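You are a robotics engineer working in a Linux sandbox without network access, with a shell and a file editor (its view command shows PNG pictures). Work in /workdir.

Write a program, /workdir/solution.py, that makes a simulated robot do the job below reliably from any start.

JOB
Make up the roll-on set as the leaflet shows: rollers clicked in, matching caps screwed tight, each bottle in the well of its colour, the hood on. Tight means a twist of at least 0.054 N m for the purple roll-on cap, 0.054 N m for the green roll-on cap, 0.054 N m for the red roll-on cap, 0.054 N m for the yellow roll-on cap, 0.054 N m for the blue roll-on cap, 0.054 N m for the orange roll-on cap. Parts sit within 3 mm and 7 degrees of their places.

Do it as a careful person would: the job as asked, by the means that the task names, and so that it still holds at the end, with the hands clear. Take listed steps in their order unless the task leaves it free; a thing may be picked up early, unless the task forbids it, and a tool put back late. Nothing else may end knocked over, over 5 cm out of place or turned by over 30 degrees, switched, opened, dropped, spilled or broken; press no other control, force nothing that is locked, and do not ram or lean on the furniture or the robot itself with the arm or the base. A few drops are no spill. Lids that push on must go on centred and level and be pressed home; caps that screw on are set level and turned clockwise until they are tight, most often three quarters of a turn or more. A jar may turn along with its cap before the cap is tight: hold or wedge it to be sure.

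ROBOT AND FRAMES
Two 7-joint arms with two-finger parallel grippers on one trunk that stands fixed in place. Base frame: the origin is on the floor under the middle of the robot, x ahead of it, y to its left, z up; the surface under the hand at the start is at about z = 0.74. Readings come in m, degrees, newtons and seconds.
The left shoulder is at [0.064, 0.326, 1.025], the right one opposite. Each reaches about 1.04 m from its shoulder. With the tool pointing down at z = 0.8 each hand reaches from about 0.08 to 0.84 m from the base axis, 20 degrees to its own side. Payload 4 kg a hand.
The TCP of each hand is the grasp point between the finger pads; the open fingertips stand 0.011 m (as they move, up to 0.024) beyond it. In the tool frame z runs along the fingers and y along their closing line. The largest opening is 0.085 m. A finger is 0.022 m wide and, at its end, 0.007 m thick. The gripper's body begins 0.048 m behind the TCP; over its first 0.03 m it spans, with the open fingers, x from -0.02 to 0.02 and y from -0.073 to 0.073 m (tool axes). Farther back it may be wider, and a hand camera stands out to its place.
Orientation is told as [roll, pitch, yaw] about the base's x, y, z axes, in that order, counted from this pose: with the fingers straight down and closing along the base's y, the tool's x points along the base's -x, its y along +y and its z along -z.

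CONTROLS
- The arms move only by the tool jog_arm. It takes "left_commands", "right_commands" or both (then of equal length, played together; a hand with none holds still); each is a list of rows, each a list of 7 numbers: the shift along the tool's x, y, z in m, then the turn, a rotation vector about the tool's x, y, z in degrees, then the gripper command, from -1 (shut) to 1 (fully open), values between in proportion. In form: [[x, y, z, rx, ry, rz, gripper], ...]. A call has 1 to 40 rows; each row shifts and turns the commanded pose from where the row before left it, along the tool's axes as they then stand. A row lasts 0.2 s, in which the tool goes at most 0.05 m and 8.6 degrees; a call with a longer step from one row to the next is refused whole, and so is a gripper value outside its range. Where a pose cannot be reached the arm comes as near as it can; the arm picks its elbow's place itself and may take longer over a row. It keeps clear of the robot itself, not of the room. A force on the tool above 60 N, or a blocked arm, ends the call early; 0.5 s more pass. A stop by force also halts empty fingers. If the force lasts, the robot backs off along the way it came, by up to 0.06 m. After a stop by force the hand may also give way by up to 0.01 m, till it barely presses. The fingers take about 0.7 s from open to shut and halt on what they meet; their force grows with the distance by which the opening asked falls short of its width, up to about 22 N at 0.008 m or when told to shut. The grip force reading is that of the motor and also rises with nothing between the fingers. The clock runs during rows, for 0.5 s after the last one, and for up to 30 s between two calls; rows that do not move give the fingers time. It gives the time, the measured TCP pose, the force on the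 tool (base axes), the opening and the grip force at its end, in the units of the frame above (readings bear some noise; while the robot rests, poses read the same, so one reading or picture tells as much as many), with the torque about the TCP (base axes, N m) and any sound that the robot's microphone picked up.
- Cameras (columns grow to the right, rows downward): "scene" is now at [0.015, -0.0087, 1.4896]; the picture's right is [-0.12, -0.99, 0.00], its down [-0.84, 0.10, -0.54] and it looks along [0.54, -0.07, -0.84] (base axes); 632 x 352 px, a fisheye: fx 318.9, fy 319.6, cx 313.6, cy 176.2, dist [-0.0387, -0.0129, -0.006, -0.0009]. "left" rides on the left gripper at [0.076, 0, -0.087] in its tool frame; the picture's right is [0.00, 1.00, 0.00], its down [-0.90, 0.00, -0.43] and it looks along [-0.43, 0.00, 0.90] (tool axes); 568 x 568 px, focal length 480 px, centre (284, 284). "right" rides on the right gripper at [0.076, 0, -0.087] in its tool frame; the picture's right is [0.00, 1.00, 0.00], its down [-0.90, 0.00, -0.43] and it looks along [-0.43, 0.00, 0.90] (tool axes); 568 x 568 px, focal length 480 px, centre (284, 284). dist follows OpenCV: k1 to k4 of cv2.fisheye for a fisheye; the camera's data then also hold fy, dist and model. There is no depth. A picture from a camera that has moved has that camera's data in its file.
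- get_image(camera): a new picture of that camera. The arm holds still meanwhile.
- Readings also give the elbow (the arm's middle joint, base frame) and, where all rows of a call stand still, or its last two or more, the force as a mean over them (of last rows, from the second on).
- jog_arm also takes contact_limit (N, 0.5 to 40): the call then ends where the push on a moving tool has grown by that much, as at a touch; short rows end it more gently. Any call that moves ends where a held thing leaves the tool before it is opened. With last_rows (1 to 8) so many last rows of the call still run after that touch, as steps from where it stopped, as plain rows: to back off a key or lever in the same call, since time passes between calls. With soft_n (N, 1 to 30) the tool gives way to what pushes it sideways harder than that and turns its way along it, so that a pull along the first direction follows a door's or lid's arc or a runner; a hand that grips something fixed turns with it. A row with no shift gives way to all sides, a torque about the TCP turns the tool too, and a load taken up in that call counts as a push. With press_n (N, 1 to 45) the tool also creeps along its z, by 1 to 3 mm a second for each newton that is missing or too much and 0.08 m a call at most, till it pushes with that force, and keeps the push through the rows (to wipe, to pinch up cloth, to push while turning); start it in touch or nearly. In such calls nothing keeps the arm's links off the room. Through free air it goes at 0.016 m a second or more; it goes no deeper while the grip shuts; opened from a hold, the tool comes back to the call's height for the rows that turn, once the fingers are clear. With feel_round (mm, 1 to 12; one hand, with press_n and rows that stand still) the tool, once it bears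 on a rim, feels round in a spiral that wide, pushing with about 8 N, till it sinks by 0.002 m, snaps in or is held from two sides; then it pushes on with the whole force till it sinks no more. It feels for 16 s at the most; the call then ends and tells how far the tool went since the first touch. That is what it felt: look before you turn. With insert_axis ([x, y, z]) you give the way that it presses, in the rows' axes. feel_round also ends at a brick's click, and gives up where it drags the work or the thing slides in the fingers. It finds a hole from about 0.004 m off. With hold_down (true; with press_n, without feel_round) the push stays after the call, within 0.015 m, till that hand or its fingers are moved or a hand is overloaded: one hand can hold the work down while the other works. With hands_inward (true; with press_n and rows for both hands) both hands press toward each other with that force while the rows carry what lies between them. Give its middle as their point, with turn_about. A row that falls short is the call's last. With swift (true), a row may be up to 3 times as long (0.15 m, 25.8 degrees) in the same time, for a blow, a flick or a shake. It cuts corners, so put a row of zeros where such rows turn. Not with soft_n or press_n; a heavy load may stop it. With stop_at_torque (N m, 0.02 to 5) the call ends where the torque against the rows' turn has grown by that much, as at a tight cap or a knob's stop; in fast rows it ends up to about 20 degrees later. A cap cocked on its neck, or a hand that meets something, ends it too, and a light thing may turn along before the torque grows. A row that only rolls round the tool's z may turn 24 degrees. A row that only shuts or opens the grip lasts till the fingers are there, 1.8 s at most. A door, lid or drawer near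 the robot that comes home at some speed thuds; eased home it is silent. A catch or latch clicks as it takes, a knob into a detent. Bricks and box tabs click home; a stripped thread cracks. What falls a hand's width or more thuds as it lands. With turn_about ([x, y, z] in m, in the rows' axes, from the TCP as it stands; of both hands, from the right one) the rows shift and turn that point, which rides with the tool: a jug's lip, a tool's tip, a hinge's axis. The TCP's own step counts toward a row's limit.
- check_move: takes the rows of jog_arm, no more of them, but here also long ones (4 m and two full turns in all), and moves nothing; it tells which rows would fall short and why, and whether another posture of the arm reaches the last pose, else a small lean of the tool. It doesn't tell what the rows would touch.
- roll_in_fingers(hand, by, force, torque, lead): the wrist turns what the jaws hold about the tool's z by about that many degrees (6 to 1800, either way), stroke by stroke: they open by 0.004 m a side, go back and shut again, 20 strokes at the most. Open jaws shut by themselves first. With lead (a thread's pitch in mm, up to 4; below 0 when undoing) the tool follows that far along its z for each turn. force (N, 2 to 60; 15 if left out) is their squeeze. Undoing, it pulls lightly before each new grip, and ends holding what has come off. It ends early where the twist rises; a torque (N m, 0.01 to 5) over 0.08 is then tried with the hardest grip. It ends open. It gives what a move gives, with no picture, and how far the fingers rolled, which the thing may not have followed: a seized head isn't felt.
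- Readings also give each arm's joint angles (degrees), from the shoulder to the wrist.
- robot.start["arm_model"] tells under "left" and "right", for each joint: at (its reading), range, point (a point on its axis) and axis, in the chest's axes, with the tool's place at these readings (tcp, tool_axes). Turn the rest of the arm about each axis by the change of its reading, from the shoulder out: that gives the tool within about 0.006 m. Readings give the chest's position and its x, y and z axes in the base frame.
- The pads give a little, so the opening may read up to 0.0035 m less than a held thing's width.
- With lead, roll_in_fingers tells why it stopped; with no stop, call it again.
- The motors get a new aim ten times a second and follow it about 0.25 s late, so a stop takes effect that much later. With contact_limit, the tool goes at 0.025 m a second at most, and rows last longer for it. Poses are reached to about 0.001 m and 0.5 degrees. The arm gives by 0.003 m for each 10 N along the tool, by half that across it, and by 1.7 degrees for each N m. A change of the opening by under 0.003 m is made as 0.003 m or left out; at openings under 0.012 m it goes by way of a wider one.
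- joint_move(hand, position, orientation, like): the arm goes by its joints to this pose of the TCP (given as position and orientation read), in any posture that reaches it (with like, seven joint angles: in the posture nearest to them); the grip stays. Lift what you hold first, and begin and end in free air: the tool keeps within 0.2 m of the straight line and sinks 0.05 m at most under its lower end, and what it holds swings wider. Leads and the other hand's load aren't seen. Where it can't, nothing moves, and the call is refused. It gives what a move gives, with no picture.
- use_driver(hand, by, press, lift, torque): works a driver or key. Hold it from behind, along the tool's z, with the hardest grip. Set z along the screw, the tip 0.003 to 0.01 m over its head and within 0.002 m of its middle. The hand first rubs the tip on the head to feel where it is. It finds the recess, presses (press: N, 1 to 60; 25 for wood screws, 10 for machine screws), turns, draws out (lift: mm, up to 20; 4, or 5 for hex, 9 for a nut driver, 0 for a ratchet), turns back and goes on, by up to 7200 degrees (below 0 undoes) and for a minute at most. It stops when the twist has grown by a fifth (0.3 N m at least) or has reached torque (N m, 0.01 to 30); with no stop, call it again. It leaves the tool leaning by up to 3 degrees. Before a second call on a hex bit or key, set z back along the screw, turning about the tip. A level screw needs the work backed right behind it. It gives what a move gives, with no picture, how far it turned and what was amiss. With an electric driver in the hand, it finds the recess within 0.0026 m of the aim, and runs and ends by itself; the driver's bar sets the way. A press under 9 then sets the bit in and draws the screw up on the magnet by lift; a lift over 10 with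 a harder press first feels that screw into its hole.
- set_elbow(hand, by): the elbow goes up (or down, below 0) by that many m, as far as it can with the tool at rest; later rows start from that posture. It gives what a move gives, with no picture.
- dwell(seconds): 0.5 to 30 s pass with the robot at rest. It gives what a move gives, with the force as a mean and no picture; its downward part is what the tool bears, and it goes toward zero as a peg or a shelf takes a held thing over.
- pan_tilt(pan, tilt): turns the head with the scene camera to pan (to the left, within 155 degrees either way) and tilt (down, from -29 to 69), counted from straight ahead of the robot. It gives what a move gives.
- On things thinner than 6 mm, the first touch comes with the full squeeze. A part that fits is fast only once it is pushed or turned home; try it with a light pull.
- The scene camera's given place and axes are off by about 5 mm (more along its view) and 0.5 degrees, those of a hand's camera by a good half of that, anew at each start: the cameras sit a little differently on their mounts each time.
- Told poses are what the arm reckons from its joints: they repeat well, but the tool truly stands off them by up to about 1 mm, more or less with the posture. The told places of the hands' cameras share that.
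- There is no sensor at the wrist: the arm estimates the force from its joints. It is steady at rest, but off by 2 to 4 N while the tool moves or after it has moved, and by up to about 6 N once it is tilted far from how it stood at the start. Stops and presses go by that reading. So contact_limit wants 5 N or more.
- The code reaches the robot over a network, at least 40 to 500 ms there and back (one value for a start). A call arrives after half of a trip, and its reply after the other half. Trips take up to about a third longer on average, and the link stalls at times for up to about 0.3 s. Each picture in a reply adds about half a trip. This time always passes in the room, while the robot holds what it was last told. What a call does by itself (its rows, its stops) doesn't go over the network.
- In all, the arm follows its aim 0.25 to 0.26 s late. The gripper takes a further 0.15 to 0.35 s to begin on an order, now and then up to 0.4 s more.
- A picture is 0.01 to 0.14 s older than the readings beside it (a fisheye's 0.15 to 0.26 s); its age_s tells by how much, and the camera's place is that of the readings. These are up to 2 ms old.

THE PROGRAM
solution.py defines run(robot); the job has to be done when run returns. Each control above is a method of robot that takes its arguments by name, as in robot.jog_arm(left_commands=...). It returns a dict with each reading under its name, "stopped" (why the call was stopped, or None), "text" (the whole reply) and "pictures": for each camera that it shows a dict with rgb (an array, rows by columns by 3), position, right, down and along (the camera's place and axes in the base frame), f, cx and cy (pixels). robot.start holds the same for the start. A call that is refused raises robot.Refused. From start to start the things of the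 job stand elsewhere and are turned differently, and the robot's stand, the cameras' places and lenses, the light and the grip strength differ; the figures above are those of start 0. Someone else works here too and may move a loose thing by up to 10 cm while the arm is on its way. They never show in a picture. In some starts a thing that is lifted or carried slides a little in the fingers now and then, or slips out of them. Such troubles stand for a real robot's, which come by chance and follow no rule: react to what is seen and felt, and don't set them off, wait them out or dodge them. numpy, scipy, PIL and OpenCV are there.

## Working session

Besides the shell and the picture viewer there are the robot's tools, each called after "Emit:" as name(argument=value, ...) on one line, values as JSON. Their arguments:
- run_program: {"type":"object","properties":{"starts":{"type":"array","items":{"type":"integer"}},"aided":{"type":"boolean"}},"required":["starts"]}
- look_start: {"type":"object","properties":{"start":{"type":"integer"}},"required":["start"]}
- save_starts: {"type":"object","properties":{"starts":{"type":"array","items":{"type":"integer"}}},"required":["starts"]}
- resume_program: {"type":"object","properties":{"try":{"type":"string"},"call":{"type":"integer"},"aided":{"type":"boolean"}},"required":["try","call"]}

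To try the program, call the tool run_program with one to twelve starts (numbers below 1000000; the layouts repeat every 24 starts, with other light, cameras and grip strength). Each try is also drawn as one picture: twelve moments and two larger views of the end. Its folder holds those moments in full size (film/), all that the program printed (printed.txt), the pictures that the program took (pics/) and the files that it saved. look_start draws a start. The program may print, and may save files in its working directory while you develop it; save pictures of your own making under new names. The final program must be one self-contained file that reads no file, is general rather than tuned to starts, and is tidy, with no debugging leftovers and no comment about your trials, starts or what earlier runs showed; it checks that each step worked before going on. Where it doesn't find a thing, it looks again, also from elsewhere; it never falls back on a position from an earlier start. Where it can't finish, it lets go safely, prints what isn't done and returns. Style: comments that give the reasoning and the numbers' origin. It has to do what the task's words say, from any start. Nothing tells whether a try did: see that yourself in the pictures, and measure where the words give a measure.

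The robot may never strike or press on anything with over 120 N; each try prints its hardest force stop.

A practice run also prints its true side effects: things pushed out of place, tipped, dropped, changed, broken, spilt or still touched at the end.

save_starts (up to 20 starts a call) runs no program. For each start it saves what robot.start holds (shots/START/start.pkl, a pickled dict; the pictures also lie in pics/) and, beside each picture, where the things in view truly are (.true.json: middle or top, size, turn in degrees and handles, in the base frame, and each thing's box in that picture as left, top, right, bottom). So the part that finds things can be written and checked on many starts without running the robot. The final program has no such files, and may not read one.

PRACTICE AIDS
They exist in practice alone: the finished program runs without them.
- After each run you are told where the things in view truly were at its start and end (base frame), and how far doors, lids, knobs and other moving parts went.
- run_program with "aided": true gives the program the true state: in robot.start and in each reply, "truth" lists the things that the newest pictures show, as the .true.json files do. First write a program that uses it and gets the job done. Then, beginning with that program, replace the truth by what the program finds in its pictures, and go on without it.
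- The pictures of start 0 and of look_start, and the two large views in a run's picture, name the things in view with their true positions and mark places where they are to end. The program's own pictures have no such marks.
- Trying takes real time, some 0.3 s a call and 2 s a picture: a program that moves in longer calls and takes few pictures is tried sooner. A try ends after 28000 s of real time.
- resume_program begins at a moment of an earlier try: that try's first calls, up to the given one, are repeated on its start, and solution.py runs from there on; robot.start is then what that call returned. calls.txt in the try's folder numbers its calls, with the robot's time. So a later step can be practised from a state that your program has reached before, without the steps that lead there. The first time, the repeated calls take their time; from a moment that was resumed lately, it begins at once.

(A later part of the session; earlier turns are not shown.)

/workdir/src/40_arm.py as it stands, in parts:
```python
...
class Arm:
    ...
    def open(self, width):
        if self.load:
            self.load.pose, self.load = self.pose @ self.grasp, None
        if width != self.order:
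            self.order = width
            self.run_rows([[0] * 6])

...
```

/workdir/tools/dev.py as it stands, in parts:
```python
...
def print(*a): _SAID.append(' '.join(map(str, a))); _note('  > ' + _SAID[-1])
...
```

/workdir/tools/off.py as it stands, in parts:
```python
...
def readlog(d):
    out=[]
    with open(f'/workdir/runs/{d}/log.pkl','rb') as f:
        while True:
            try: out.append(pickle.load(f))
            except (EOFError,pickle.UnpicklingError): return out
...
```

Emit:
run_program(starts=[1,15,17,18,19,20], aided=true)

```text
start 1: the program ran to its end; ended at 3474 s after 1495 calls; force stops 0; side effects: none; picture: runs/027_start1/film.png
truly, at the start (base frame, m): dark wooden plinth middle [0.7, -0.075, 0.747], turned -92.0 degrees; bamboo well block middle [0.576, 0.002, 0.755], turned 89.0 degrees; purple lavender roll-on bottle middle [0.603, 0.142, 0.771], turned 79.0 degrees; green tea tree roll-on bottle middle [0.465, 0.119, 0.771], turned 58.0 degrees; red rosehip roll-on bottle middle [0.729, 0.137, 0.771], turned 123.0 degrees; yellow chamomile roll-on bottle middle [0.487, 0.05, 0.771], turned -125.0 degrees; blue juniper roll-on bottle middle [0.65, 0.227, 0.771], turned -28.0 degrees; orange neroli roll-on bottle middle [0.616, 0.313, 0.771], turned -132.0 degrees; clear display hood middle [0.789, -0.021, 0.794], turned -90.0 degrees; white roller insert middle [0.573, -0.157, 0.746], turned 108.0 degrees; white roller insert middle [0.568, -0.319, 0.746], turned 30.0 degrees; white roller insert middle [0.545, -0.219, 0.746], turned 145.0 degrees; white roller insert middle [0.619, -0.281, 0.746], turned -94.0 degrees; white roller insert middle [0.762, -0.275, 0.746], turned -50.0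 degrees; white roller insert middle [0.509, -0.123, 0.746], turned 146.0 degrees; purple roll-on cap middle [0.59, -0.203, 0.75], turned 139.0 degrees
truly, at the end (base frame, m): dark wooden plinth middle [0.703, -0.076, 0.747], turned -93.0 degrees; bamboo well block middle [0.703, -0.076, 0.762], turned -93.0 degrees; yellow chamomile roll-on bottle middle [0.702, -0.093, 0.788], turned -59.0 degrees; blue juniper roll-on bottle middle [0.7, -0.129, 0.788], turned -35.0 degrees; orange neroli roll-on bottle middle [0.699, -0.163, 0.788], turned -129.0 degrees; clear display hood middle [0.703, -0.075, 0.808], turned 87.0 degrees; yellow roll-on cap middle [0.702, -0.093, 0.822], turned 169.0 degrees; blue roll-on cap middle [0.7, -0.129, 0.822], turned 170.0 degrees; orange roll-on cap middle [0.699, -0.163, 0.822], turned 162.0 degrees; ring rest middle [0.595, -0.445, 0.748], turned -90.0 degrees; tall gold cap middle [0.595, -0.63, 0.757], turned -90.0 degrees; purple scent flask middle [0.65, -0.53, 0.779], turned -90.0 degrees
calls 1495 | the fingers did not get the roller; look | the hood slipped out of the fingers; loo

start 15: the program ran to its end; ended at 2940 s after 1335 calls; force stops 0; side effects: none; picture: runs/027_start15/film.png
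truly, at the start (base frame, m): dark wooden plinth middle [0.703, -0.075, 0.747], turned -86.0 degrees; bamboo well block middle [0.596, -0.028, 0.755], turned -93.0 degrees; purple lavender roll-on bottle middle [0.772, -0.055, 0.771], turned -54.0 degrees; green tea tree roll-on bottle middle [0.722, 0.143, 0.771], turned 123.0 degrees; red rosehip roll-on bottle middle [0.714, 0.209, 0.771], turned 45.0 degrees; yellow chamomile roll-on bottle middle [0.415, 0.058, 0.771], turned -29.0 degrees; blue juniper roll-on bottle middle [0.732, 0.093, 0.771], turned 133.0 degrees; orange neroli roll-on bottle middle [0.773, 0.151, 0.771], turned -32.0 degrees; clear display hood middle [0.835, -0.09, 0.794], turned -90.0 degrees; white roller insert middle [0.788, -0.387, 0.746], turned -30.0 degrees; white roller insert middle [0.743, -0.225, 0.746], turned 83.0 degrees; white roller insert middle [0.625, -0.282, 0.746], turned 78.0 degrees; white roller insert middle [0.524, -0.453, 0.746], turned -108.0 degrees; white roller insert middle [0.773, -0.147, 0.746], turned -152.0 degrees; white roller insert middle [0.549, -0.168, 0.746], turned -153.0 degrees; purple roll-on cap middle [0.441, -0.328, 0.75], turned 155.0 degrees
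truly, at the end (base frame, m): dark wooden plinth middle [0.705, -0.073, 0.747], turned -86.0 degrees; bamboo well block middle [0.705, -0.073, 0.762], turned -86.0 degrees; yellow chamomile roll-on bottle middle [0.706, -0.091, 0.788], turned 80.0 degrees; blue juniper roll-on bottle middle [0.709, -0.126, 0.788], turned 151.0 degrees; orange neroli roll-on bottle middle [0.711, -0.16, 0.788], turned 56.0 degrees; clear display hood middle [0.705, -0.073, 0.808], turned -86.0 degrees; yellow roll-on cap middle [0.706, -0.091, 0.822], turned -168.0 degrees; blue roll-on cap middle [0.709, -0.126, 0.822], turned 178.0 degrees; orange roll-on cap middle [0.711, -0.16, 0.822], turned -169.0 degrees; ring rest middle [0.645, -0.495, 0.748], turned -90.0 degrees
calls 1335 | the orange bottle is nowhere to be seen;

start 17: the program ran to its end; ended at 1364 s after 551 calls; force stops 0; side effects: none; picture: runs/027_start17/film.png
truly, at the start (base frame, m): dark wooden plinth middle [0.675, -0.14, 0.747], turned -90.0 degrees; bamboo well block middle [0.597, -0.171, 0.755], turned -84.0 degrees; purple lavender roll-on bottle middle [0.624, 0.049, 0.771], turned -146.0 degrees; green tea tree roll-on bottle middle [0.554, 0.002, 0.771], turned 38.0 degrees; red rosehip roll-on bottle middle [0.751, 0.121, 0.771], turned -28.0 degrees; yellow chamomile roll-on bottle middle [0.703, 0.131, 0.771], turned 97.0 degrees; blue juniper roll-on bottle middle [0.498, -0.24, 0.771], turned 2.0 degrees; orange neroli roll-on bottle middle [0.682, 0.024, 0.771], turned -109.0 degrees; clear display hood middle [0.795, -0.13, 0.794], turned -85.0 degrees; white roller insert middle [0.758, -0.28, 0.746], turned -124.0 degrees; white roller insert middle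 [0.405, -0.323, 0.746], turned 92.0 degrees; white roller insert middle [0.744, -0.377, 0.746], turned -83.0 degrees; white roller insert middle [0.527, -0.074, 0.746], turned -56.0 degrees; white roller insert middle [0.526, -0.316, 0.746], turned 162.0 degrees; white roller insert middle [0.587, -0.383, 0.746], turned 90.0 degrees; purple roll-on cap middle [0.805, -0.327, 0.75], turned 176.0 degrees
truly, at the end (base frame, m): dark wooden plinth middle [0.675, -0.14, 0.747], turned -90.0 degrees; bamboo well block middle [0.663, -0.14, 0.767], turned -89.0 degrees; purple lavender roll-on bottle middle [0.624, 0.049, 0.771], turned -146.0 degrees; green tea tree roll-on bottle middle [0.554, 0.002, 0.771], turned 38.0 degrees; red rosehip roll-on bottle middle [0.751, 0.121, 0.771], turned -28.0 degrees; yellow chamomile roll-on bottle middle [0.703, 0.131, 0.771], turned 97.0 degrees; blue juniper roll-on bottle middle [0.498, -0.24, 0.771], turned 2.0 degrees; orange neroli roll-on bottle middle [0.682, 0.024, 0.771], turned -109.0 degrees; clear display hood middle [0.795, -0.13, 0.794], turned -85.0 degrees; white roller insert middle [0.405, -0.323, 0.746], turned 92.0 degrees; white roller insert middle [0.526, -0.316, 0.746], turned 162.0 degrees; green roll-on cap middle [0.45, 0.182, 0.75], turned 76.0 degrees; red roll-on cap middle [0.751, 0.256, 0.75], turned -85.0 degrees; blue roll-on cap middle [0.385, -0.234, 0.75], turned -3.0 degrees; orange roll-on cap middle [0.734, -0.095, 0.75], turned 128.0 degrees; ring rest middle [0.595, -0.545, 0.748], turned -90.0 degrees
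calls 551 | the block slipped out of the fingers; lo | the block is not where it was; looking a | the block is not where it was; looking a | the block is not where it was; looking a | the block is not where it was; looking a | the block is not where it was; looking a | not done: fit the block

start 18: the program ran to its end; ended at 2669 s after 1380 calls; force stops 0; side effects: none; picture: runs/027_start18/film.png
truly, at the start (base frame, m): dark wooden plinth middle [0.623, -0.004, 0.747], turned -90.0 degrees; bamboo well block middle [0.52, 0.001, 0.755], turned -88.0 degrees; purple lavender roll-on bottle middle [0.814, 0.288, 0.771], turned -45.0 degrees; green tea tree roll-on bottle middle [0.681, 0.005, 0.771], turned 21.0 degrees; red rosehip roll-on bottle middle [0.489, 0.184, 0.771], turned -125.0 degrees; yellow chamomile roll-on bottle middle [0.709, 0.182, 0.771], turned -134.0 degrees; blue juniper roll-on bottle middle [0.682, 0.254, 0.771], turned -49.0 degrees; orange neroli roll-on bottle middle [0.818, 0.209, 0.771], turned -76.0 degrees; clear display hood middle [0.745, -0.014, 0.794], turned -88.0 degrees; white roller insert middle [0.459, -0.259, 0.746], turned 170.0 degrees; white roller insert middle [0.747, -0.166, 0.746], turned 74.0 degrees; white roller insert middle [0.496, -0.305, 0.746], turned 105.0 degrees; white roller insert middle [0.745, -0.267, 0.746], turned 64.0 degrees; white roller insert middle [0.709, -0.153, 0.746], turned 103.0 degrees; white roller insert middle [0.516, -0.345, 0.746], turned 170.0 degrees; purple roll-on cap middle [0.404, -0.158, 0.75], turned -32.0 degrees
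truly, at the end (base frame, m): dark wooden plinth middle [0.624, -0.005, 0.747], turned -90.0 degrees; bamboo well block middle [0.624, -0.005, 0.762], turned -90.0 degrees; red rosehip roll-on bottle middle [0.624, 0.013, 0.788], turned -22.0 degrees; yellow chamomile roll-on bottle middle [0.624, -0.022, 0.788], turned -33.0 degrees; blue juniper roll-on bottle middle [0.625, -0.057, 0.788], turned 40.0 degrees; orange neroli roll-on bottle middle [0.624, -0.092, 0.788], turned -11.0 degrees; clear display hood middle [0.625, -0.004, 0.808], turned -90.0 degrees; yellow roll-on cap middle [0.624, -0.022, 0.822], turned -170.0 degrees; blue roll-on cap middle [0.625, -0.057, 0.822], turned -177.0 degrees; orange roll-on cap middle [0.624, -0.092, 0.822], turned -178.0 degrees; white neck ring middle [0.545, -0.445, 0.756], turned -90.0 degrees; ring rest middle [0.545, -0.445, 0.748], turned -90.0 degrees; purple scent flask middle [0.6, -0.53, 0.779], turned -90.0 degrees; tall gold cap middle [0.545, -0.63, 0.757], turned -90.0 degrees; gold collar middle [0.625, -0.448, 0.747], turned -90.0 degrees; purple tester lipstick middle [0.622, 0.636, 0.777], turned -98.0 degrees
calls 1380 | the roller is not where it was; looking

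start 19: the program ran to its end; ended at 3094 s after 1529 calls; force stops 0; side effects: none; picture: runs/027_start19/film.png
truly, at the start (base frame, m): dark wooden plinth middle [0.625, 0.01, 0.747], turned -90.0 degrees; bamboo well block middle [0.467, 0.053, 0.755], turned -16.0 degrees; purple lavender roll-on bottle middle [0.555, 0.204, 0.771], turned -75.0 degrees; green tea tree roll-on bottle middle [0.371, 0.208, 0.771], turned 77.0 degrees; red rosehip roll-on bottle middle [0.559, 0.28, 0.771], turned 141.0 degrees; yellow chamomile roll-on bottle middle [0.698, 0.169, 0.771], turned 29.0 degrees; blue juniper roll-on bottle middle [0.393, 0.146, 0.771], turned -123.0 degrees; orange neroli roll-on bottle middle [0.435, 0.2, 0.771], turned 67.0 degrees; clear display hood middle [0.717, -0.02, 0.794], turned -100.0 degrees; white roller insert middle [0.742, -0.229, 0.746], turned 80.0 degrees; white roller insert middle [0.594, -0.308, 0.746], turned 164.0 degrees; white roller insert middle [0.712, -0.199, 0.746], turned 105.0 degrees; white roller insert middle [0.561, -0.039, 0.746], turned 146.0 degrees; purple roll-on cap middle [0.477, -0.209, 0.75], turned 177.0 degrees; green roll-on cap middle [0.437, 0.309, 0.75], turned 132.0 degrees; red roll-on cap middle [0.722, 0.403, 0.75], turned -94.0 degrees
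truly, at the end (base frame, m): dark wooden plinth middle [0.627, 0.01, 0.747], turned -90.0 degrees; bamboo well block middle [0.627, 0.01, 0.762], turned -90.0 degrees; purple lavender roll-on bottle middle [0.627, 0.098, 0.788], turned 8.0 degrees; green tea tree roll-on bottle middle [0.627, 0.063, 0.788], turned 152.0 degrees; red rosehip roll-on bottle middle [0.627, 0.028, 0.788], turned -126.0 degrees; yellow chamomile roll-on bottle middle [0.627, -0.007, 0.788], turned 120.0 degrees; blue juniper roll-on bottle middle [0.627, -0.042, 0.788], turned -34.0 degrees; orange neroli roll-on bottle middle [0.627, -0.077, 0.788], turned 156.0 degrees; clear display hood middle [0.627, 0.011, 0.808], turned -90.0 degrees; purple roll-on cap middle [0.627, 0.098, 0.822], turned 173.0 degrees; green roll-on cap middle [0.627, 0.063, 0.822], turned -177.0 degrees; red roll-on cap middle [0.627, 0.028, 0.822], turned -176.0 degrees; yellow roll-on cap middle [0.627, -0.007, 0.822], turned -178.0 degrees; blue roll-on cap middle [0.627, -0.042, 0.822], turned 180.0 degrees; orange roll-on cap middle [0.627, -0.077, 0.822], turned -179.0 degrees; black spray button middle [0.522, -0.52, 0.746], turned -90.0 degrees
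calls 1529 | the right hand did not arrive; looking a | the purple cap does not come tight; look

start 20: the program ran to its end; ended at 3233 s after 1551 calls; force stops 0; side effects: none; picture: runs/027_start20/film.png
truly, at the start (base frame, m): dark wooden plinth middle [0.604, -0.026, 0.747], turned -90.0 degrees; bamboo well block middle [0.335, -0.078, 0.755], turned 84.0 degrees; purple lavender roll-on bottle middle [0.591, 0.233, 0.771], turned 8.0 degrees; green tea tree roll-on bottle middle [0.493, 0.068, 0.771], turned 140.0 degrees; red rosehip roll-on bottle middle [0.667, 0.306, 0.771], turned 37.0 degrees; yellow chamomile roll-on bottle middle [0.474, -0.158, 0.771], turned -5.0 degrees; blue juniper roll-on bottle middle [0.731, 0.273, 0.771], turned -69.0 degrees; orange neroli roll-on bottle middle [0.373, 0.189, 0.771], turned 174.0 degrees; clear display hood middle [0.755, -0.046, 0.794], turned -88.0 degrees; white roller insert middle [0.662, -0.101, 0.746], turned -175.0 degrees; white roller insert middle [0.493, -0.383, 0.746], turned 115.0 degrees; white roller insert middle [0.54, 0.004, 0.746], turned 36.0 degrees; white roller insert middle [0.675, -0.172, 0.746], turned -54.0 degrees; white roller insert middle [0.613, -0.346, 0.746], turned -3.0 degrees; purple roll-on cap middle [0.433, -0.146, 0.75], turned -106.0 degrees; green roll-on cap middle [0.654, 0.243, 0.75], turned 144.0 degrees
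truly, at the end (base frame, m): dark wooden plinth middle [0.617, -0.028, 0.747], turned -91.0 degrees; bamboo well block middle [0.617, -0.029, 0.762], turned -91.0 degrees; yellow chamomile roll-on bottle middle [0.617, -0.046, 0.788], turned 78.0 degrees; blue juniper roll-on bottle middle [0.615, -0.081, 0.788], turned 15.0 degrees; orange neroli roll-on bottle middle [0.615, -0.116, 0.788], turned -101.0 degrees; clear display hood middle [0.616, -0.028, 0.808], turned -91.0 degrees; yellow roll-on cap middle [0.617, -0.046, 0.822], turned 178.0 degrees; blue roll-on cap middle [0.615, -0.081, 0.822], turned 169.0 degrees; orange roll-on cap middle [0.615, -0.116, 0.822], turned 167.0 degrees; white neck ring middle [0.545, -0.445, 0.756], turned -90.0 degrees; ring rest middle [0.545, -0.445, 0.748], turned -90.0 degrees; purple scent flask middle [0.6, -0.53, 0.779], turned -90.0 degrees; tall gold cap middle [0.545, -0.63, 0.757], turned -90.0 degrees; gold collar middle [0.625, -0.448, 0.747], turned -90.0 degrees; purple tester lipstick middle [0.622, 0.636, 0.777], turned -98.0 degrees; pump holder middle [0.64, -0.618, 0.772], turned -90.0 degrees
calls 1551 | the green cap does not come tight; looki | the green cap does not come tight; looki
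```

```bash
cd /workdir; for d in 027_start17; do echo == $d; cut -c1-260 runs/$d/notes.txt | grep -v "  lead" | head -60; done; for d in 027_start1 027_start15 027_start19 027_start20; do echo == $d; grep -B7 -A3 '!!' runs/$d/notes.txt | cut -c1-220 | grep -v "lead"; done
```

```text
== 027_start17
survey   (call 0, t=0, real 0, cpu 0)
  missed []
  stock block(0.598,-0.171), plinth(0.675,-0.140), hood(0.795,-0.130), purple cap(0.806,-0.327L), green cap(0.450,0.182L), red cap(0.751,0.256L), yellow cap(0.716,-0.469L), blue cap(0.384,-0.234L), orange cap(0.734,-0.095L), purple bottle(0.625,0.049), green b
fit block None  (call 78, t=166, real 222, cpu 50)
  locate [84] block contrast 0.66 err [ 0.5  0.1 -0.1] yaw 0.1 tilt 0
  align [89] moved [-0.1  0.  -0.1] yaw -0.03 contrast 0.78 err [ 0.4  0.4 -0.1] yaw 0.1 tilt 0
  plan block (0.597,-0.171) right (0, 0, 0) cost 0.0
  locate [95] block contrast 0.63 err [ 0.5 -0.3 -0.3] yaw 0.1 tilt 0
     [109 jog_arm] stopped in row 4 (right hand): the held thing left the tool; the commanded pose is now the  z=0.8754 F=[2.6, 0.6, -1.0] 
  !! [109] the block slipped out of the fingers
  > the block slipped out of the fingers; looking again
survey   (call 112, t=272, real 273, cpu 51)
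  missed []
  stock block(0.249,0.027), hood(0.795,-0.131), purple cap(0.806,-0.327L), green cap(0.450,0.182L), red cap(0.751,0.256L), yellow cap(0.716,-0.469L), blue cap(0.385,-0.234L), orange cap(0.734,-0.095L), purple bottle(0.625,0.049), green bottle(0.554,0.002), red
fit block None  (call 185, t=422, real 400, cpu 101)
  !! [197] the block is not where it was
  > the block is not where it was; looking again
survey   (call 201, t=500, real 433, cpu 101)
  missed []
  stock block(0.251,-0.127), hood(0.795,-0.131), purple cap(0.806,-0.327L), green cap(0.450,0.182L), red cap(0.751,0.256L), yellow cap(0.716,-0.469L), blue cap(0.384,-0.234L), orange cap(0.734,-0.095L), purple bottle(0.625,0.049), green bottle(0.554,0.002), re
fit block None  (call 275, t=646, real 577, cpu 158)
  !! [282] the block is not where it was
  > the block is not where it was; looking again
survey   (call 286, t=710, real 602, cpu 159)
  missed []
  stock block(0.252,0.064), hood(0.795,-0.130), purple cap(0.806,-0.327L), green cap(0.450,0.182L), red cap(0.751,0.256L), yellow cap(0.716,-0.469L), blue cap(0.384,-0.233L), orange cap(0.734,-0.095L), purple bottle(0.625,0.049), green bottle(0.554,0.002), red
fit block None  (call 358, t=850, real 725, cpu 210)
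  !! [370] the block is not where it was
  > the block is not where it was; looking again
  !! [372] joint_move was refused: it found no way there; nothing moved
survey   (call 376, t=931, real 757, cpu 211)
  missed []
  stock block(0.248,0.006), hood(0.795,-0.130), purple cap(0.806,-0.327L), green cap(0.450,0.182L), red cap(0.751,0.256L), yellow cap(0.716,-0.469L), blue cap(0.385,-0.233L), orange cap(0.734,-0.095L), purple bottle(0.625,0.049), green bottle(0.554,0.002), red
fit block None  (call 450, t=1078, real 867, cpu 244)
  !! [462] the block is not where it was
  > the block is not where it was; looking again
survey   (call 466, t=1156, real 898, cpu 244)
  missed []
  stock block(0.253,-0.004), hood(0.795,-0.131), purple cap(0.806,-0.327L), green cap(0.450,0.182L), red cap(0.751,0.256L), yellow cap(0.716,-0.469L), blue cap(0.384,-0.234L), orange cap(0.734,-0.095L), purple bottle(0.625,0.049), green bottle(0.554,0.002), re
fit block None  (call 538, t=1298, real 1006, cpu 281)
  !! [547] the block is not where it was
  > the block is not where it was; looking again
  > not done: fit the block
  > not done: fit the purple bottle
  > not done: fit the green bottle
  > not done: fit the red bottle
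  > not done: fit the yellow bottle
  > not done: fit the blue bottle
  > not done: fit the orange bottle
  > not done: fit the purple roller
  > not done: press the purple roller
  > not done: fit the green roller
  > not done: press the green roller
  > not done: fit the red roller
  > not done: press the red roller
  > not done: fit the yellow roller
  > not done: press the yellow roller
  > not done: fit the blue roller
  > not done: press the blue roller
  > not done: fit the orange roller
== 027_start1
  lowered [414] [0.9 0.7 1.9]
press roller green  (call 416, t=871, real 650, cpu 72)
     [424 jog_arm] stopped in row 19 (right hand): the force on the tool changed by as much as was asked; the ['heard: snap'] z=0.8421 F=[3.7, -1.3, 1.1] 
fit roller red  (call 426, t=890, real 663, cpu 73)
  plan roller (0.568,-0.319) right (0, -3, 0) cost 0.1
  locate [435] roller contrast 0.54 err [ 0.3 -0.2  0.3] tilt 90
  table [445] 0.3 (vision -0.3)
  !! [447] the fingers did not get the roller
  > the fingers did not get the roller; looking again
survey   (call 452, t=943, real 693, cpu 74)
  missed []
--
  lowered [920] [-0.3  0.4  0.9]
fit cap orange  (call 922, t=1872, real 1282, cpu 122)
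  locate [932] orange cap contrast 0.68 err [ 98.3 110.2 -77.2] h 139 tilt 0
  plan ASIDE (0.64,0.24) hood (0.790,-0.021) left (60, 20, 0) cost 1.9
  locate [942] hood contrast 1.08 err [ 0.8  0.  -9.4] yaw 0.0 tilt 0
     [951 jog_arm] stopped in row 5 (left hand): the held thing left the tool; the commanded pose is now the   z=0.8892 F=[-1.8, -0.4, 1.1] 
  !! [951] the hood slipped out of the fingers
  > the hood slipped out of the fingers; looking again
survey   (call 956, t=1949, real 1327, cpu 130)
  missed []
== 027_start15
fit bottle blue  (call 250, t=481, real 405, cpu 58)
  plan blue bottle (0.733,0.093) right (30, 20, 0) cost 2.4
  locate [257] blue bottle contrast 0.63 err [ 0.9  1.2 -0.2] tilt 0
  align [275] moved [-0.2 -0.3  0.1] yaw -0.00 contrast 0.56 err [ 0.1  0.6 -0. ] yaw 0.1 tilt 0
  down [284] -0.1
  lowered [284] [ 0.2  0.  -0.1]
fit bottle orange  (call 286, t=538, real 444, cpu 60)
  !! [286] the orange bottle is nowhere to be seen
  > the orange bottle is nowhere to be seen; looking again
survey   (call 290, t=549, real 449, cpu 60)
  missed []
== 027_start19
  lowered [512] [0.3 0.5 1.2]
press roller yellow  (call 514, t=920, real 717, cpu 82)
     [522 jog_arm] stopped in row 18 (right hand): the force on the tool changed by as much as was asked; the ['heard: snap'] z=0.8417 F=[-2.3, -0.6, 2.1] 
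fit roller blue  (call 524, t=935, real 728, cpu 82)
  plan ASIDE (0.52,0.04) roller (0.741,-0.229) right (90, 0, 0) cost 8.2
  locate [534] roller contrast 0.66 err [-0.7 -0.5  0.7] tilt 90
  table [542] 0.2 (vision 0.0)
  !! [550] the right hand did not arrive
  > the right hand did not arrive; looking again
survey   (call 563, t=1010, real 782, cpu 87)
  missed []
--
  align [1066] moved [0.8 0.1 0. ] yaw 0.00 contrast 0.80 err [-0.   0.6  0. ] tilt 0
  align [1083] moved [-0.9  0.1 -2.9] yaw 0.00 contrast 0.70 err [-0.9 -0.3 -1.9] tilt 0
     [1090 roll_in_fingers]   z=0.8657 F=[1.8, -0.2, 1.2] 360.0
     [1091 roll_in_fingers]   z=0.8629 F=[0.5, -0.6, 0.9] 360.0
     [1092 roll_in_fingers] the twist at the wrist rose to the torque asked for  z=0.8633 F=[1.0, -0.2, 0.6] 2.0
     [1093 roll_in_fingers] the twist at the wrist rose to the torque asked for  z=0.8636 F=[0.6, -0.8, 0.8] 2.0
  align [1099] moved [-2.1 -0.1 -4. ] yaw 0.00 contrast 0.66 err [-1.1  0.5 -3. ] tilt 0
  !! [1099] the purple cap does not come tight
  > the purple cap does not come tight; looking again
survey   (call 1115, t=2029, real 1498, cpu 141)
  missed []
== 027_start20
  align [289] moved [-0.7  0.9  0.2] yaw 0.00 contrast 0.61 err [-0.2  0.7 -0. ] yaw -0.2 tilt 0
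  down [294] 0.3
  lowered [294] [0.2 0.2 0.3]
fit roller purple  (call 296, t=544, real 461, cpu 62)
  plan roller (0.678,0.095) left (0, -3, 0) cost 0.4
  locate [306] roller contrast 0.56 err [2.  0.3 1.2] tilt 90
  table [314] 1.7 (vision 0.6)
  !! [320] joint_move was refused: it found no way there; nothing moved
  align [327] moved [ 0.7 -1.5  2.3] yaw 0.00 contrast 0.66 err [ 1.8 -0.3  2.3] tilt 0
  down [333] 2.7
  lowered [333] [0.8 0.5 2.7]
--
fit cap green  (call 679, t=1183, real 914, cpu 93)
  locate [686] green cap contrast 0.77 err [ 1.7  0.5 -0.3] h -0 tilt 90
  plan green cap (0.656,0.244) left (0, -12, 0) cost 0.2
  locate [693] green cap contrast 0.75 err [0.7 0.9 0.8] h 0 tilt 90
  table [701] 1.3 (vision 1.0)
  !! [707] joint_move was refused: it found no way there; nothing moved
  align [714] moved [ 1.6 -0.1  0.7] yaw 0.00 contrast 0.42 err [3.1 0.8 0.7] tilt 0
  inhand [716] w=0.0199 c0 0.46 c 0.48 shift [-0.5 -0.   0.9] spin -0.5 | err [0.5 0.9 2.8] tilt 0
--
tighten cap green  (call 981, t=1757, real 1333, cpu 113)
  align [988] moved [-2.2  0.4 -0.1] yaw 0.00 contrast 0.80 err [-0.4  0.7 -0.1] tilt 0
  align [1005] moved [ 0.3 -0.6  1.5] yaw 0.00 contrast 0.69 err [-0.   0.1  0.5] tilt 0
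     [1012 roll_in_fingers]   z=0.8691 F=[-0.7, 0.0, -0.7] 360.0
     [1013 roll_in_fingers] the twist at the wrist rose to the torque asked for  z=0.8676 F=[1.2, -0.6, 2.0] 322.0
     [1014 roll_in_fingers] the twist at the wrist rose to the torque asked for  z=0.8676 F=[-2.6, 1.2, 0.1] 2.0
  align [1020] moved [ 0.7 -1.1  1.7] yaw 0.00 contrast 0.66 err [0.3 0.6 0.7] tilt 0
  !! [1020] the green cap does not come tight
  > the green cap does not come tight; looking again
survey   (call 1036, t=1915, real 1455, cpu 114)
  missed []
--
tighten cap green  (call 1110, t=2033, real 1537, cpu 131)
  align [1117] moved [-0.1  0.  -2.9] yaw 0.00 contrast 0.78 err [-0.5  0.5 -0.2] tilt 0
  align [1135] moved [ 0.2  0.6 -2.9] yaw 0.00 contrast 0.67 err [-0.3  1.1 -0.2] tilt 1
     [1142 roll_in_fingers]   z=0.8703 F=[-0.8, 0.5, 0.0] -360.0
     [1143 roll_in_fingers] the twist at the wrist rose to the torque asked for  z=0.8666 F=[-2.4, 1.4, 0.1] 322.0
     [1144 roll_in_fingers] the twist at the wrist rose to the torque asked for  z=0.8667 F=[-1.1, 1.5, -0.1] 2.0
  align [1150] moved [0.1 1.2 3.8] yaw 0.00 contrast 0.67 err [-0.3  0.7 -0.2] tilt 0
  !! [1150] the green cap does not come tight
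  > the green cap does not come tight; looking again
survey   (call 1166, t=2226, real 1683, cpu 133)
  missed []
```

View /workdir/runs/027_start17/film.png

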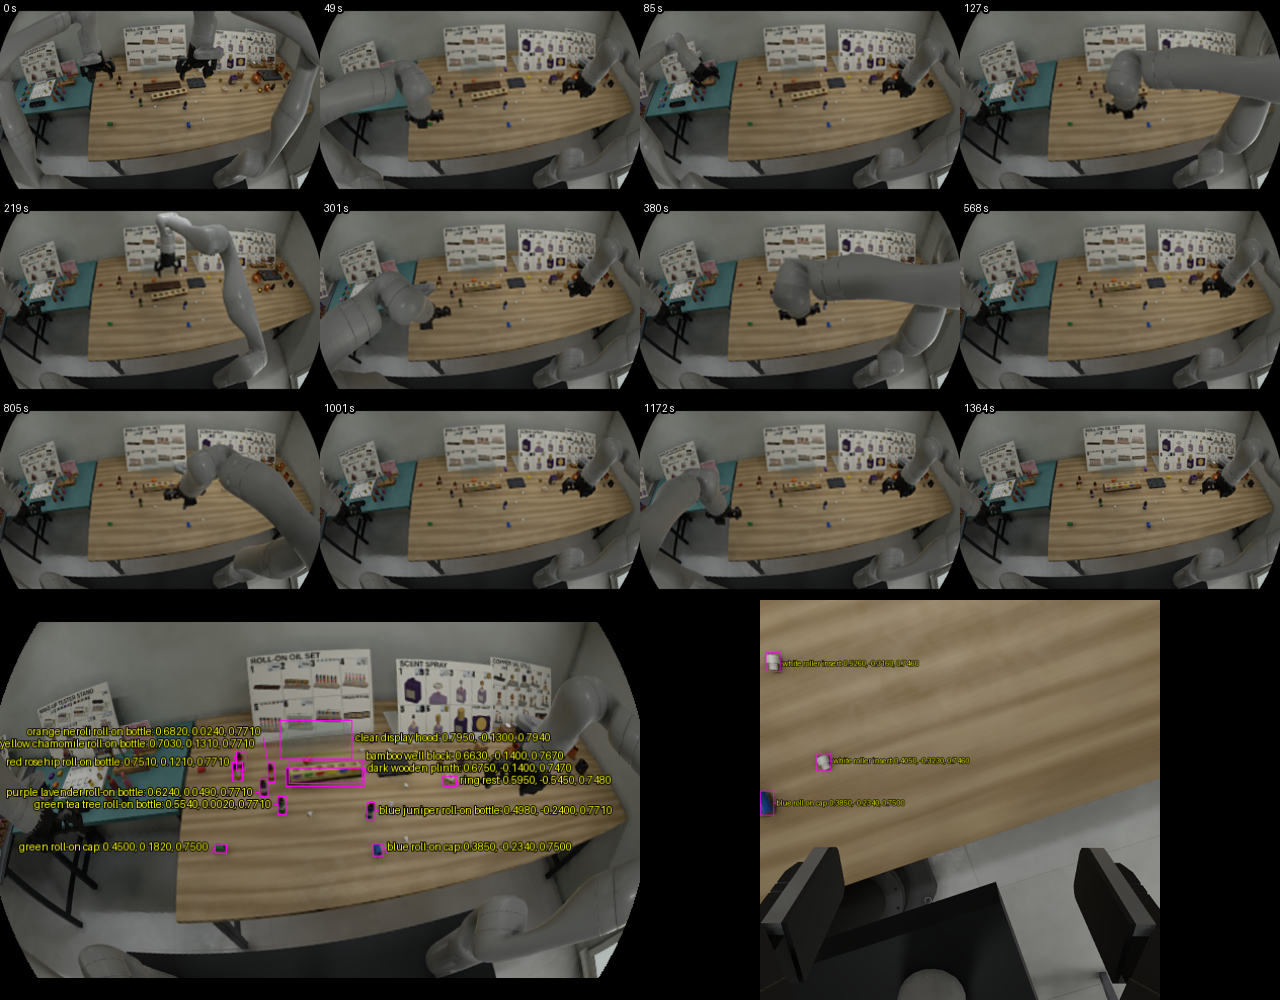

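```bash
cd /workdir && grep -l "slipped\|left the tool" runs/*/notes.txt runs/*/printed.txt 2>/dev/null; for f in $(grep -l "slipped" runs/*/notes.txt); do echo == $f; grep -B3 -A4 "!! .*slipped" $f | grep -v lead | cut -c1-300; done | head -120; ls runs | wc -l
```

```text
runs/020_start2/notes.txt
runs/025_start24/notes.txt
runs/027_start1/notes.txt
runs/027_start17/notes.txt
runs/020_start2/printed.txt
runs/025_start24/printed.txt
runs/027_start1/printed.txt
runs/027_start17/printed.txt
== runs/020_start2/notes.txt
     [798 jog_arm] stopped in row 5 (right hand): the force on the tool changed by as much as was asked; the   z=0.8401 F=[-1.3, -1.5, 4.1] 
     [799 jog_arm] stopped in row 4 (right hand): the force on the tool changed by as much as was asked; the   z=0.8401 F=[-0.7, -2.0, 2.3] 
     [802 jog_arm] stopped in row 2 (right hand): the held thing left the tool; the commanded pose is now the  z=0.8444 F=[-0.2, 0.1, 0.8] 
  !! [802] the roller slipped out of the fingers
survey   (call 810, t=1574, real 1523, cpu 280)
  stock hood(0.765,-0.054), purple cap(0.583,-0.332L), green cap(0.438,0.293L), red cap(0.536,0.115L), yellow cap(0.773,-0.210L), blue cap(0.609,-0.385L), orange cap(0.463,-0.036L), roller(0.720,-0.108L)
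fit roller orange  (call 859, t=1644, real 1589, cpu 300)
  !! [859] no hand can bring the roller to its place
== runs/025_start24/notes.txt
  plan ASIDE (0.44,0.20) roller (0.783,-0.239) right (54, 66, 0) cost 26.3
  locate [83] roller contrast 0.62 err [0.2 0.1 0.6] tilt 90
  table [91] -0.5 (vision -0.0)
  !! [94] the roller slipped out of the fingers
  > the roller slipped out of the fingers
survey   (call 101, t=209, real 162, cpu 59)
  missed []
== runs/027_start1/notes.txt
  plan ASIDE (0.64,0.24) hood (0.790,-0.021) left (60, 20, 0) cost 1.9
  locate [942] hood contrast 1.08 err [ 0.8  0.  -9.4] yaw 0.0 tilt 0
     [951 jog_arm] stopped in row 5 (left hand): the held thing left the tool; the commanded pose is now the   z=0.8892 F=[-1.8, -0.4, 1.1] 
  !! [951] the hood slipped out of the fingers
  > the hood slipped out of the fingers; looking again
survey   (call 956, t=1949, real 1327, cpu 130)
  missed []
  stock hood(0.789,-0.020), orange cap(0.805,0.122L)
== runs/027_start17/notes.txt
  plan block (0.597,-0.171) right (0, 0, 0) cost 0.0
  locate [95] block contrast 0.63 err [ 0.5 -0.3 -0.3] yaw 0.1 tilt 0
     [109 jog_arm] stopped in row 4 (right hand): the held thing left the tool; the commanded pose is now the  z=0.8754 F=[2.6, 0.6, -1.0] 
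  !! [109] the block slipped out of the fingers
  > the block slipped out of the fingers; looking again
survey   (call 112, t=272, real 273, cpu 51)
  missed []
77
```

```bash
cd /workdir && cat > /tmp/lg.py <<'EOF'
exec(open('/workdir/tools/off.py').read())
d=sys.argv[1]; L=readlog(d)
for n in range(int(sys.argv[2]),int(sys.argv[3])):
    name,k,r=L[n]
    if isinstance(r,str): print(n,name,r); continue
    h=k.get('hand') or k.get('camera') or ('left' if 'left_commands' in k else 'right')
    if h+'_position' not in r: print(n,name); continue
    print(n,name[:9],h[0],'t=%.1f'%r['t'],{a:b for a,b in k.items() if a in('contact_limit','by')} or '',len(k.get(h+'_commands',[])),np.array(r[h+'_position']),r[h+'_orientation'],r[h+'_wrist_force'],r[h+'_width'],(r['stopped'] or '')[:50],[l for l in r['text'].split('\n') if 'heard' in l] or '')
EOF
python3 /tmp/lg.py 027_start17 100 113; python3 /tmp/lg.py 027_start1 946 954;  python3 /tmp/lg.py 027_start19 542 562
```

```text
100 jog_arm r t=248.6  2 [ 0.5979 -0.1711  0.7782] [-0.4, 0.1, 96.1] [0.5, 1.4, 1.2] 0.0544  
101 jog_arm r t=250.0  2 [ 0.5968 -0.1717  0.7757] [0.2, -0.1, 96.1] [0.7, 1.3, 1.4] 0.0544  
102 jog_arm r t=251.4  2 [ 0.5979 -0.1715  0.7761] [0.1, -0.1, 96.1] [1.2, 1.5, 0.9] 0.0544  
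103 jog_arm r t=253.7  1 [ 0.5979 -0.1714  0.7763] [0.2, -0.1, 96.1] [1.3, 1.4, 1.0] 0.0381  
104 jog_arm r t=255.6  5 [ 0.5976 -0.1709  0.807 ] [0.1, -0.1, 96.1] [0.8, -0.2, -0.3] 0.0381  
105 jog_arm r t=257.2  3 [ 0.5975 -0.171   0.8661] [0.2, -0.1, 96.1] [2.6, -1.5, -1.4] 0.0381  
106 joint_mov r t=258.8  0 [ 0.6154 -0.1398  0.8755] [0.1, -0.1, 90.3] [1.0, -2.6, -2.3] 0.0381  
107 jog_arm r t=260.2  2 [ 0.6153 -0.1399  0.8753] [0.0, -0.2, 89.8] [0.7, -2.2, -1.9] 0.0381  
108 get_image
109 jog_arm r t=262.8  6 [ 0.7004 -0.1403  0.8754] [0.2, 0.4, 90.0] [2.6, 0.6, -1.0] 0.0189 stopped in row 4 (right hand): the held thing left 
110 joint_mov r t=267.7  0 [ 0.4949 -0.4217  1.0197] [-18.6, -12.3, 127.5] [1.5, 2.4, -1.0] 0.0  
111 joint_mov r t=271.2  0 [ 0.33   -0.47    1.0403] [0.0, 15.2, 159.9] [0.8, 1.1, 0.0] 0.0  
112 jog_arm r t=272.5  2 [ 0.3301 -0.4699  1.0403] [-0.1, 15.1, 159.9] [0.7, 1.2, 0.0] 0.0  
946 jog_arm l t=1929.4  2 [ 0.7832 -0.0173  0.8626] [0.1, 19.9, 150.1] [-0.6, -1.8, 1.2] 0.0316  
947 jog_arm l t=1930.7  2 [ 0.7839 -0.0171  0.8607] [0.1, 19.9, 150.1] [-1.5, -2.1, 2.0] 0.0316  
948 jog_arm l t=1932.0  2 [ 0.7845 -0.019   0.8603] [-0.6, 20.2, 149.9] [-2.0, -1.5, 1.9] 0.0316  
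949 jog_arm l t=1933.4  2 [ 0.7847 -0.0176  0.8595] [0.1, 20.0, 150.1] [-2.8, -2.2, 1.0] 0.0316  
950 jog_arm l t=1935.1  1 [ 0.7846 -0.0176  0.8597] [0.1, 19.9, 150.1] [-2.4, -2.2, 1.0] 0.018  
951 jog_arm l t=1936.8  5 [ 0.7841 -0.0173  0.8892] [0.1, 19.9, 150.2] [-1.8, -0.4, 1.1] 0.0 stopped in row 5 (left hand): the held thing left  
952 jog_arm l t=1938.3  3 [ 0.7841 -0.0172  0.919 ] [0.1, 19.9, 150.2] [-1.4, -3.1, 0.8] 0.0  
953 joint_mov l t=1941.9  0 [0.6998 0.3264 0.9725] [26.7, 6.7, -171.4] [-2.7, -1.1, 0.2] 0.0  
542 jog_arm r t=968.1 {'contact_limit': 5} 9 [ 0.741  -0.2291  0.7639] [-0.1, -0.2, -100.6] [0.3, -1.6, -0.6] 0.0288 stopped in row 6 (right hand): the force on the to 
543 jog_arm r t=969.1  2 [ 0.7408 -0.2292  0.7646] [0.4, 0.3, -100.6] [0.0, -1.4, -0.6] 0.0288  
544 jog_arm r t=970.5  1 [ 0.7409 -0.2292  0.7648] [0.4, 0.3, -101.1] [-0.4, -1.6, -1.2] 0.0187  
545 jog_arm r t=972.1  5 [ 0.7407 -0.2293  0.7956] [0.4, 0.3, -101.1] [0.9, -1.3, -2.5] 0.0187  
546 jog_arm r t=974.8  8 [ 0.7412 -0.2296  0.9902] [2.3, 0.7, -101.1] [0.6, -1.5, -1.5] 0.0187  
547 joint_mov r t=976.7  0 [ 0.6924 -0.1217  0.9727] [-2.8, 11.6, -70.7] [-0.8, -2.0, -2.0] 0.0187  
548 joint_mov r t=979.6  0 [0.5712 0.0204 0.8913] [7.5, 36.6, -18.4] [-1.2, -0.1, -2.7] 0.0187  
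549 joint_mov r t=980.9  0 [0.5361 0.0429 0.8601] [14.9, 42.5, -4.7] [-1.5, -0.5, -2.6] 0.0187  
550 jog_arm r t=982.3  4 [0.543  0.0427 0.792 ] [15.3, 40.0, -4.3] [-0.5, -1.6, 9.4] 0.0187  
551 jog_arm r t=983.8  4 [0.5388 0.0424 0.8599] [15.0, 42.3, -4.2] [-1.2, 0.5, -3.1] 0.0187  
552 joint_mov r t=985.8  0 [ 0.6254 -0.0264  0.9244] [-0.3, 26.5, -39.1] [-0.1, -0.8, -2.7] 0.0187  
553 joint_mov r t=988.7  0 [ 0.7266 -0.1876  0.9935] [0.5, 4.5, -89.7] [-0.3, -1.2, -1.2] 0.0187  
554 joint_mov r t=989.9  0 [ 0.7411 -0.23    0.99  ] [2.2, 1.1, -100.9] [0.0, -0.4, -2.1] 0.0187  
555 jog_arm r t=992.1  8 [ 0.7411 -0.229   0.7949] [0.4, 0.2, -101.3] [-0.4, -0.2, -2.2] 0.0187  
556 jog_arm r t=995.1 {'contact_limit': 6} 12 [ 0.7413 -0.2291  0.7646] [0.5, 0.2, -101.3] [-1.8, -0.7, 3.1] 0.0187  
557 jog_arm r t=996.1 {'contact_limit': 6} 2 [ 0.7413 -0.2291  0.7646] [0.7, 0.2, -100.8] [-0.9, -1.2, 4.6] 0.0187  
558 jog_arm r t=997.8  1 [ 0.7412 -0.2291  0.7645] [0.5, 0.2, -100.8] [-0.4, -0.7, -0.8] 0.0253  
559 jog_arm r t=999.8  7 [ 0.7402 -0.2291  0.8109] [0.5, 0.2, -100.8] [-0.5, -0.8, -2.1] 0.0253  
560 jog_arm r t=1002.1  8 [ 0.7407 -0.23    1.0055] [3.0, 1.4, -100.7] [-0.3, -1.0, -0.5] 0.0253  
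561 joint_mov r t=1005.5  0 [ 0.585  -0.4707  1.0321] [-20.0, 11.9, -163.6] [-0.3, -0.3, -1.5] 0.0253  
```

```bash
cd /workdir && grep -v "lead\|lowered\|inhand\|heard\|roll_in\|table\|stock\|missed" runs/027_start20/notes.txt | cut -c1-130 | sed -n '1,175p' | awk '{$1=$1};1' | sed 's/(call.*//; s/contrast /c/; s/yaw -\?0.00 //; s/tilt 0//' | paste -sd'|' | sed 's/|fit/\nfit/g; s/|tighten/\ntighten/g; s/|survey/\nsurvey/g' | cut -c1-420
```

```text
survey 
fit block None |locate [84] block c0.94 err [-0.6 0.9 0.4] yaw 0.2 |align [92] moved [0.3 0.1 0.2] yaw -0.20 c0.61 err [0.6 0.9 0.2] yaw -0.2 |plan block (0.334,-0.077) left (0, 10, 0) cost 0.7|locate [98] block c0.68 err [0.2 0.5 1.4] yaw -0.2 |down [120] 1.9
fit bottle purple |plan purple bottle (0.592,0.234) left (0, 0, 0) cost 0.0|locate [129] purple bottle c0.52 err [0.2 0.8 0.2] |align [143] moved [ 0.1 -0.8 0.2] c0.62 err [-0.3 0. -0. ] yaw -0.2 |down [149] 0.4
fit bottle green |plan green bottle (0.493,0.068) left (0, 0, 0) cost 0.0|locate [158] green bottle c0.59 err [-0.1 0.1 0.4] |align [173] moved [-0.2 -0.6 0. ] c0.66 err [ 0.5 -0.5 -0. ] yaw -0.2 |down [178] 0.8
fit bottle red |plan red bottle (0.667,0.308) left (0, 0, 0) cost 0.0|locate [187] red bottle c0.56 err [-0.4 0.9 0.2] |align [201] moved [ 0.5 -0.3 0.2] c0.64 err [-0. -0.8 -0. ] yaw -0.2 |down [206] 0.2
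fit bottle yellow |plan yellow bottle (0.475,-0.158) left (15, 0, 0) cost 0.0|locate [215] yellow bottle c0.40 err [0.9 0.2 0.6] |align [229] moved [ 0.4 -0.1 0.5] c0.60 err [ 1.3 -0.9 -0. ] yaw -0.2 |down [234] 0.2
fit bottle blue |plan blue bottle (0.731,0.273) left (0, 0, 0) cost 0.0|locate [243] blue bottle c0.53 err [0.2 0. 0.4] |align [257] moved [ 0.2 -0.3 -0.1] c0.61 err [ 0.5 -0.2 -0. ] yaw -0.2 |down [262] 0.4
fit bottle orange |plan orange bottle (0.372,0.191) right (0, 0, 0) cost 0.0|locate [275] orange bottle c0.48 err [-0.2 0.5 0.5] |align [289] moved [-0.7 0.9 0.2] c0.61 err [-0.2 0.7 -0. ] yaw -0.2 |down [294] 0.3
fit roller purple |plan roller (0.678,0.095) left (0, -3, 0) cost 0.4|locate [306] roller c0.56 err [2. 0.3 1.2] tilt 90|!! [320] joint_move was refused: it found no way there; nothing moved|align [327] moved [ 0.7 -1.5 2.3] c0.66 err [ 1.8 -0.3 2.3] |down [333] 2.7|press roller purple 
fit roller green |plan roller (0.493,-0.382) right (0, -3, 0) cost 0.3|locate [357] roller c0.56 err [-0.1 0.5 0.9] tilt 90|align [377] moved [-0.5 1. -0.4] c0.70 err [ 0.1 0.7 -0.4] |down [383] 1.1|press roller green 
fit roller red |plan roller (0.676,-0.171) right (0, -7, 0) cost 0.4|locate [405] roller c0.55 err [0.1 1. 0.6] tilt 90|align [427] moved [ 0.2 0.4 -0.5] c0.74 err [ 0.2 1.1 -0.5] |down [432] 1.0|press roller red 
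fit roller yellow |plan roller (0.614,-0.345) right (0, -3, 0) cost 0.2|locate [454] roller c0.58 err [0.4 0.8 0.7] tilt 90|align [474] moved [-0.8 -0.1 -0. ] c0.91 err [-0.7 1. -0. ] |down [481] 0.9|press roller yellow 
fit roller blue |plan roller (0.540,0.004) left (0, -3, 0) cost 0.3|locate [506] roller c0.63 err [1.2 0.3 1.3] tilt 90|align [526] moved [ 3.6 -0.5 2.1] c0.74 err [ 1.8 -0.5 2.1] |down [536] 9.1|down [542] 3.6|press roller blue 
fit roller orange |plan ASIDE (0.48,-0.04) roller (0.662,-0.101) right (270, 0, 0) cost 8.2|locate [569] roller c0.39 err [0.1 0.6 0.7] tilt 90
fit roller orange |plan roller (0.480,-0.042) right (0, -3, 0) cost 0.2|locate [596] roller c0.59 err [-0.4 0.3 0.4] tilt 90|align [616] moved [-2.8 0.2 -0.3] c0.88 err [-1.2 0.7 -0.3] |down [622] 0.8|press roller orange 
fit cap purple |locate [640] purple cap c0.77 err [-0.4 0.6 -0.2] h -0 tilt 90|plan purple cap (0.433,-0.145) left (0, -12, 0) cost 0.2|locate [651] purple cap c0.79 err [0.4 0. 1.3] h -1 tilt 90|align [671] moved [2.2 0.1 1. ] c0.58 err [ 2.6 -0.2 1. ] |down [677] 2.4
fit cap green |locate [686] green cap c0.77 err [ 1.7 0.5 -0.3] h -0 tilt 90|plan green cap (0.656,0.244) left (0, -12, 0) cost 0.2|locate [693] green cap c0.75 err [0.7 0.9 0.8] h 0 tilt 90|!! [707] joint_move was refused: it found no way there; nothing moved|align [714] moved [ 1.6 -0.1 0.7] c0.42 err [3.1 0.8 0.7] |down [721] 2.6
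fit cap red |locate [732] red cap c0.71 err [-0.1 1. -0.2] h -0 tilt 90|plan red cap (0.542,-0.146) right (0, -3, -5) cost 3.6|locate [739] red cap c0.72 err [ -65.9 -170.9 -77.1] h -93 |align [760] moved [-1.5 0.1 -0.4] c0.63 err [ 0.5 0.9 -0.4] |down [769] -0.4
fit cap yellow |locate [778] yellow cap c0.72 err [-0.4 0.9 -0.1] h -0 tilt 90|plan yellow cap (0.667,-0.406) right (0, -7, 0) cost 0.4|locate [785] yellow cap c0.77 err [-0.3 1. -0.6] h -1 tilt 90|align [806] moved [-1. -0.1 -0.1] c0.84 err [-0.6 0.9 -0.1] |down [812] -0.2
fit cap blue |locate [821] blue cap c0.61 err [-0.7 0.3 -0.4] h -0 tilt 90|plan ASIDE (0.48,-0.08) blue cap (0.759,-0.235) right (0, 10, 0) cost 6.4|locate [830] blue cap c0.71 err [-0.6 0.6 -0.2] h -1 tilt 90
fit cap blue |plan blue cap (0.468,-0.079) right (0, -12, 0) cost 0.2|locate [855] blue cap c0.82 err [-140.1 -36.6 -76.7] h 2 |align [874] moved [-0.9 1.2 0.1] c0.67 err [-0.6 1.1 0.1] |down [880] 0.2
fit cap orange |locate [892] orange cap c0.72 err [-66.7 20.8 -77.3] h 93 |plan orange cap (0.541,0.082) right (0, -7, 9) cost 9.5|locate [903] orange cap c0.70 err [-1. -0.1 0.4] h 1 tilt 90|align [923] moved [-0.2 -0.5 -0.2] c0.84 err [ 0.1 0.5 -0.2] |down [932] 0.2
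tighten cap purple |align [941] moved [ 3.3 -0.3 -0.4] c0.76 err [ 1. 0.3 -0.4] |align [958] moved [-0.9 0.1 -0. ] c0.66 err [ 0.1 0.4 -0. ] |align [973] moved [-1.5 0.4 -0.7] c0.62 err [-0.5 0.7 -0.7] 
tighten cap green |align [988] moved [-2.2 0.4 -0.1] c0.80 err [-0.4 0.7 -0.1] |align [1005] moved [ 0.3 -0.6 1.5] c0.69 err [-0. 0.1 0.5] |align [1020] moved [ 0.7 -1.1 1.7] c0.66 err [0.3 0.6 0.7] |!! [1020] the green cap does not come tight|> the green cap does not come tight; looking again
survey 
tighten cap green |align [1117] moved [-0.1 0. -2.9] c0.78 err [-0.5 0.5 -0.2] |align [1135] moved [ 0.2 0.6 -2.9] c0.67 err [-0.3 1.1 -0.2] tilt 1|align [1150] moved [0.1 1.2 3.8] c0.67 err [-0.3 0.7 -0.2] |!! [1150] the green cap does not come tight|> the green cap does not come tight; looking again
survey 
tighten cap green |align [1249] moved [-0.2 -0.5 -0.2] c0.43 err [-0.3 0.5 4.6] |align [1266] moved [ 1.1 0.3 -3.7] c0.66 err [-0.2 0.8 1.1] |align [1283] moved [1.2 1.3 2.9] c0.65 err [-0.1 0.8 -0.1] tilt 1
tighten cap red |align [1306] moved [ 0.3 -0.9 2.6] c0.80 err [ 0.5 -0.4 2.6] |align [1327] moved [ 3.4 1.1 -2.6] c0.72 err [-0.1 0.7 -1.6] tilt 1|align [1342] moved [ 4.1 1.4 -0.7] c0.69 err [0.6 1.1 1.3] tilt 1
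tighten cap yellow |align [1357] moved [ 4.1 -0.8 2. ] c0.76 err [ 1. -0.2 2. ] |align [1378] moved [ 3.6 1.2 -1.4] c0.75 err [ 0.6 1.1 -0.4] tilt 1|align [1393] moved [3.8 0.8 1.2] c0.69 err [-0.2 0.6 2.2] 
tighten cap blue |align [1408] moved [ 3.9 -1. 2.4] c0.53 err [ 1.4 -0.1 2.4] |align [1429] moved [ 1.7 1. -2.3] c0.58 err [-0.9 0.9 -1.3] tilt 1|align [1446] moved [ 1.2 1. -0.7] c0.52 err [-0.4 0.8 0.3] 
tighten cap orange |align [1461] moved [ 2.4 -0.1 2.2] c0.69 err [ 1.3 -0.2 2.2] |align [1482] moved [ 4.8 1.5 -2.9] c0.71 err [ 0.1 1.2 -1.9] tilt 1|align [1498] moved [ 4. 1.2 -2.5] c0.68 err [-0.7 1. -1.5] tilt 1
fit hood None |align [1518] moved [-0.4 1. 0.3] yaw -0.03 c0.67 err [-0.8 0.3 0.3] yaw 0.1 |plan hood (0.756,-0.045) right (90, 10, 0) cost 0.5|locate [1524] hood c1.09 err [ 0.4 0.5 -9. ] yaw 0.2 |down [1545] 0.0
```

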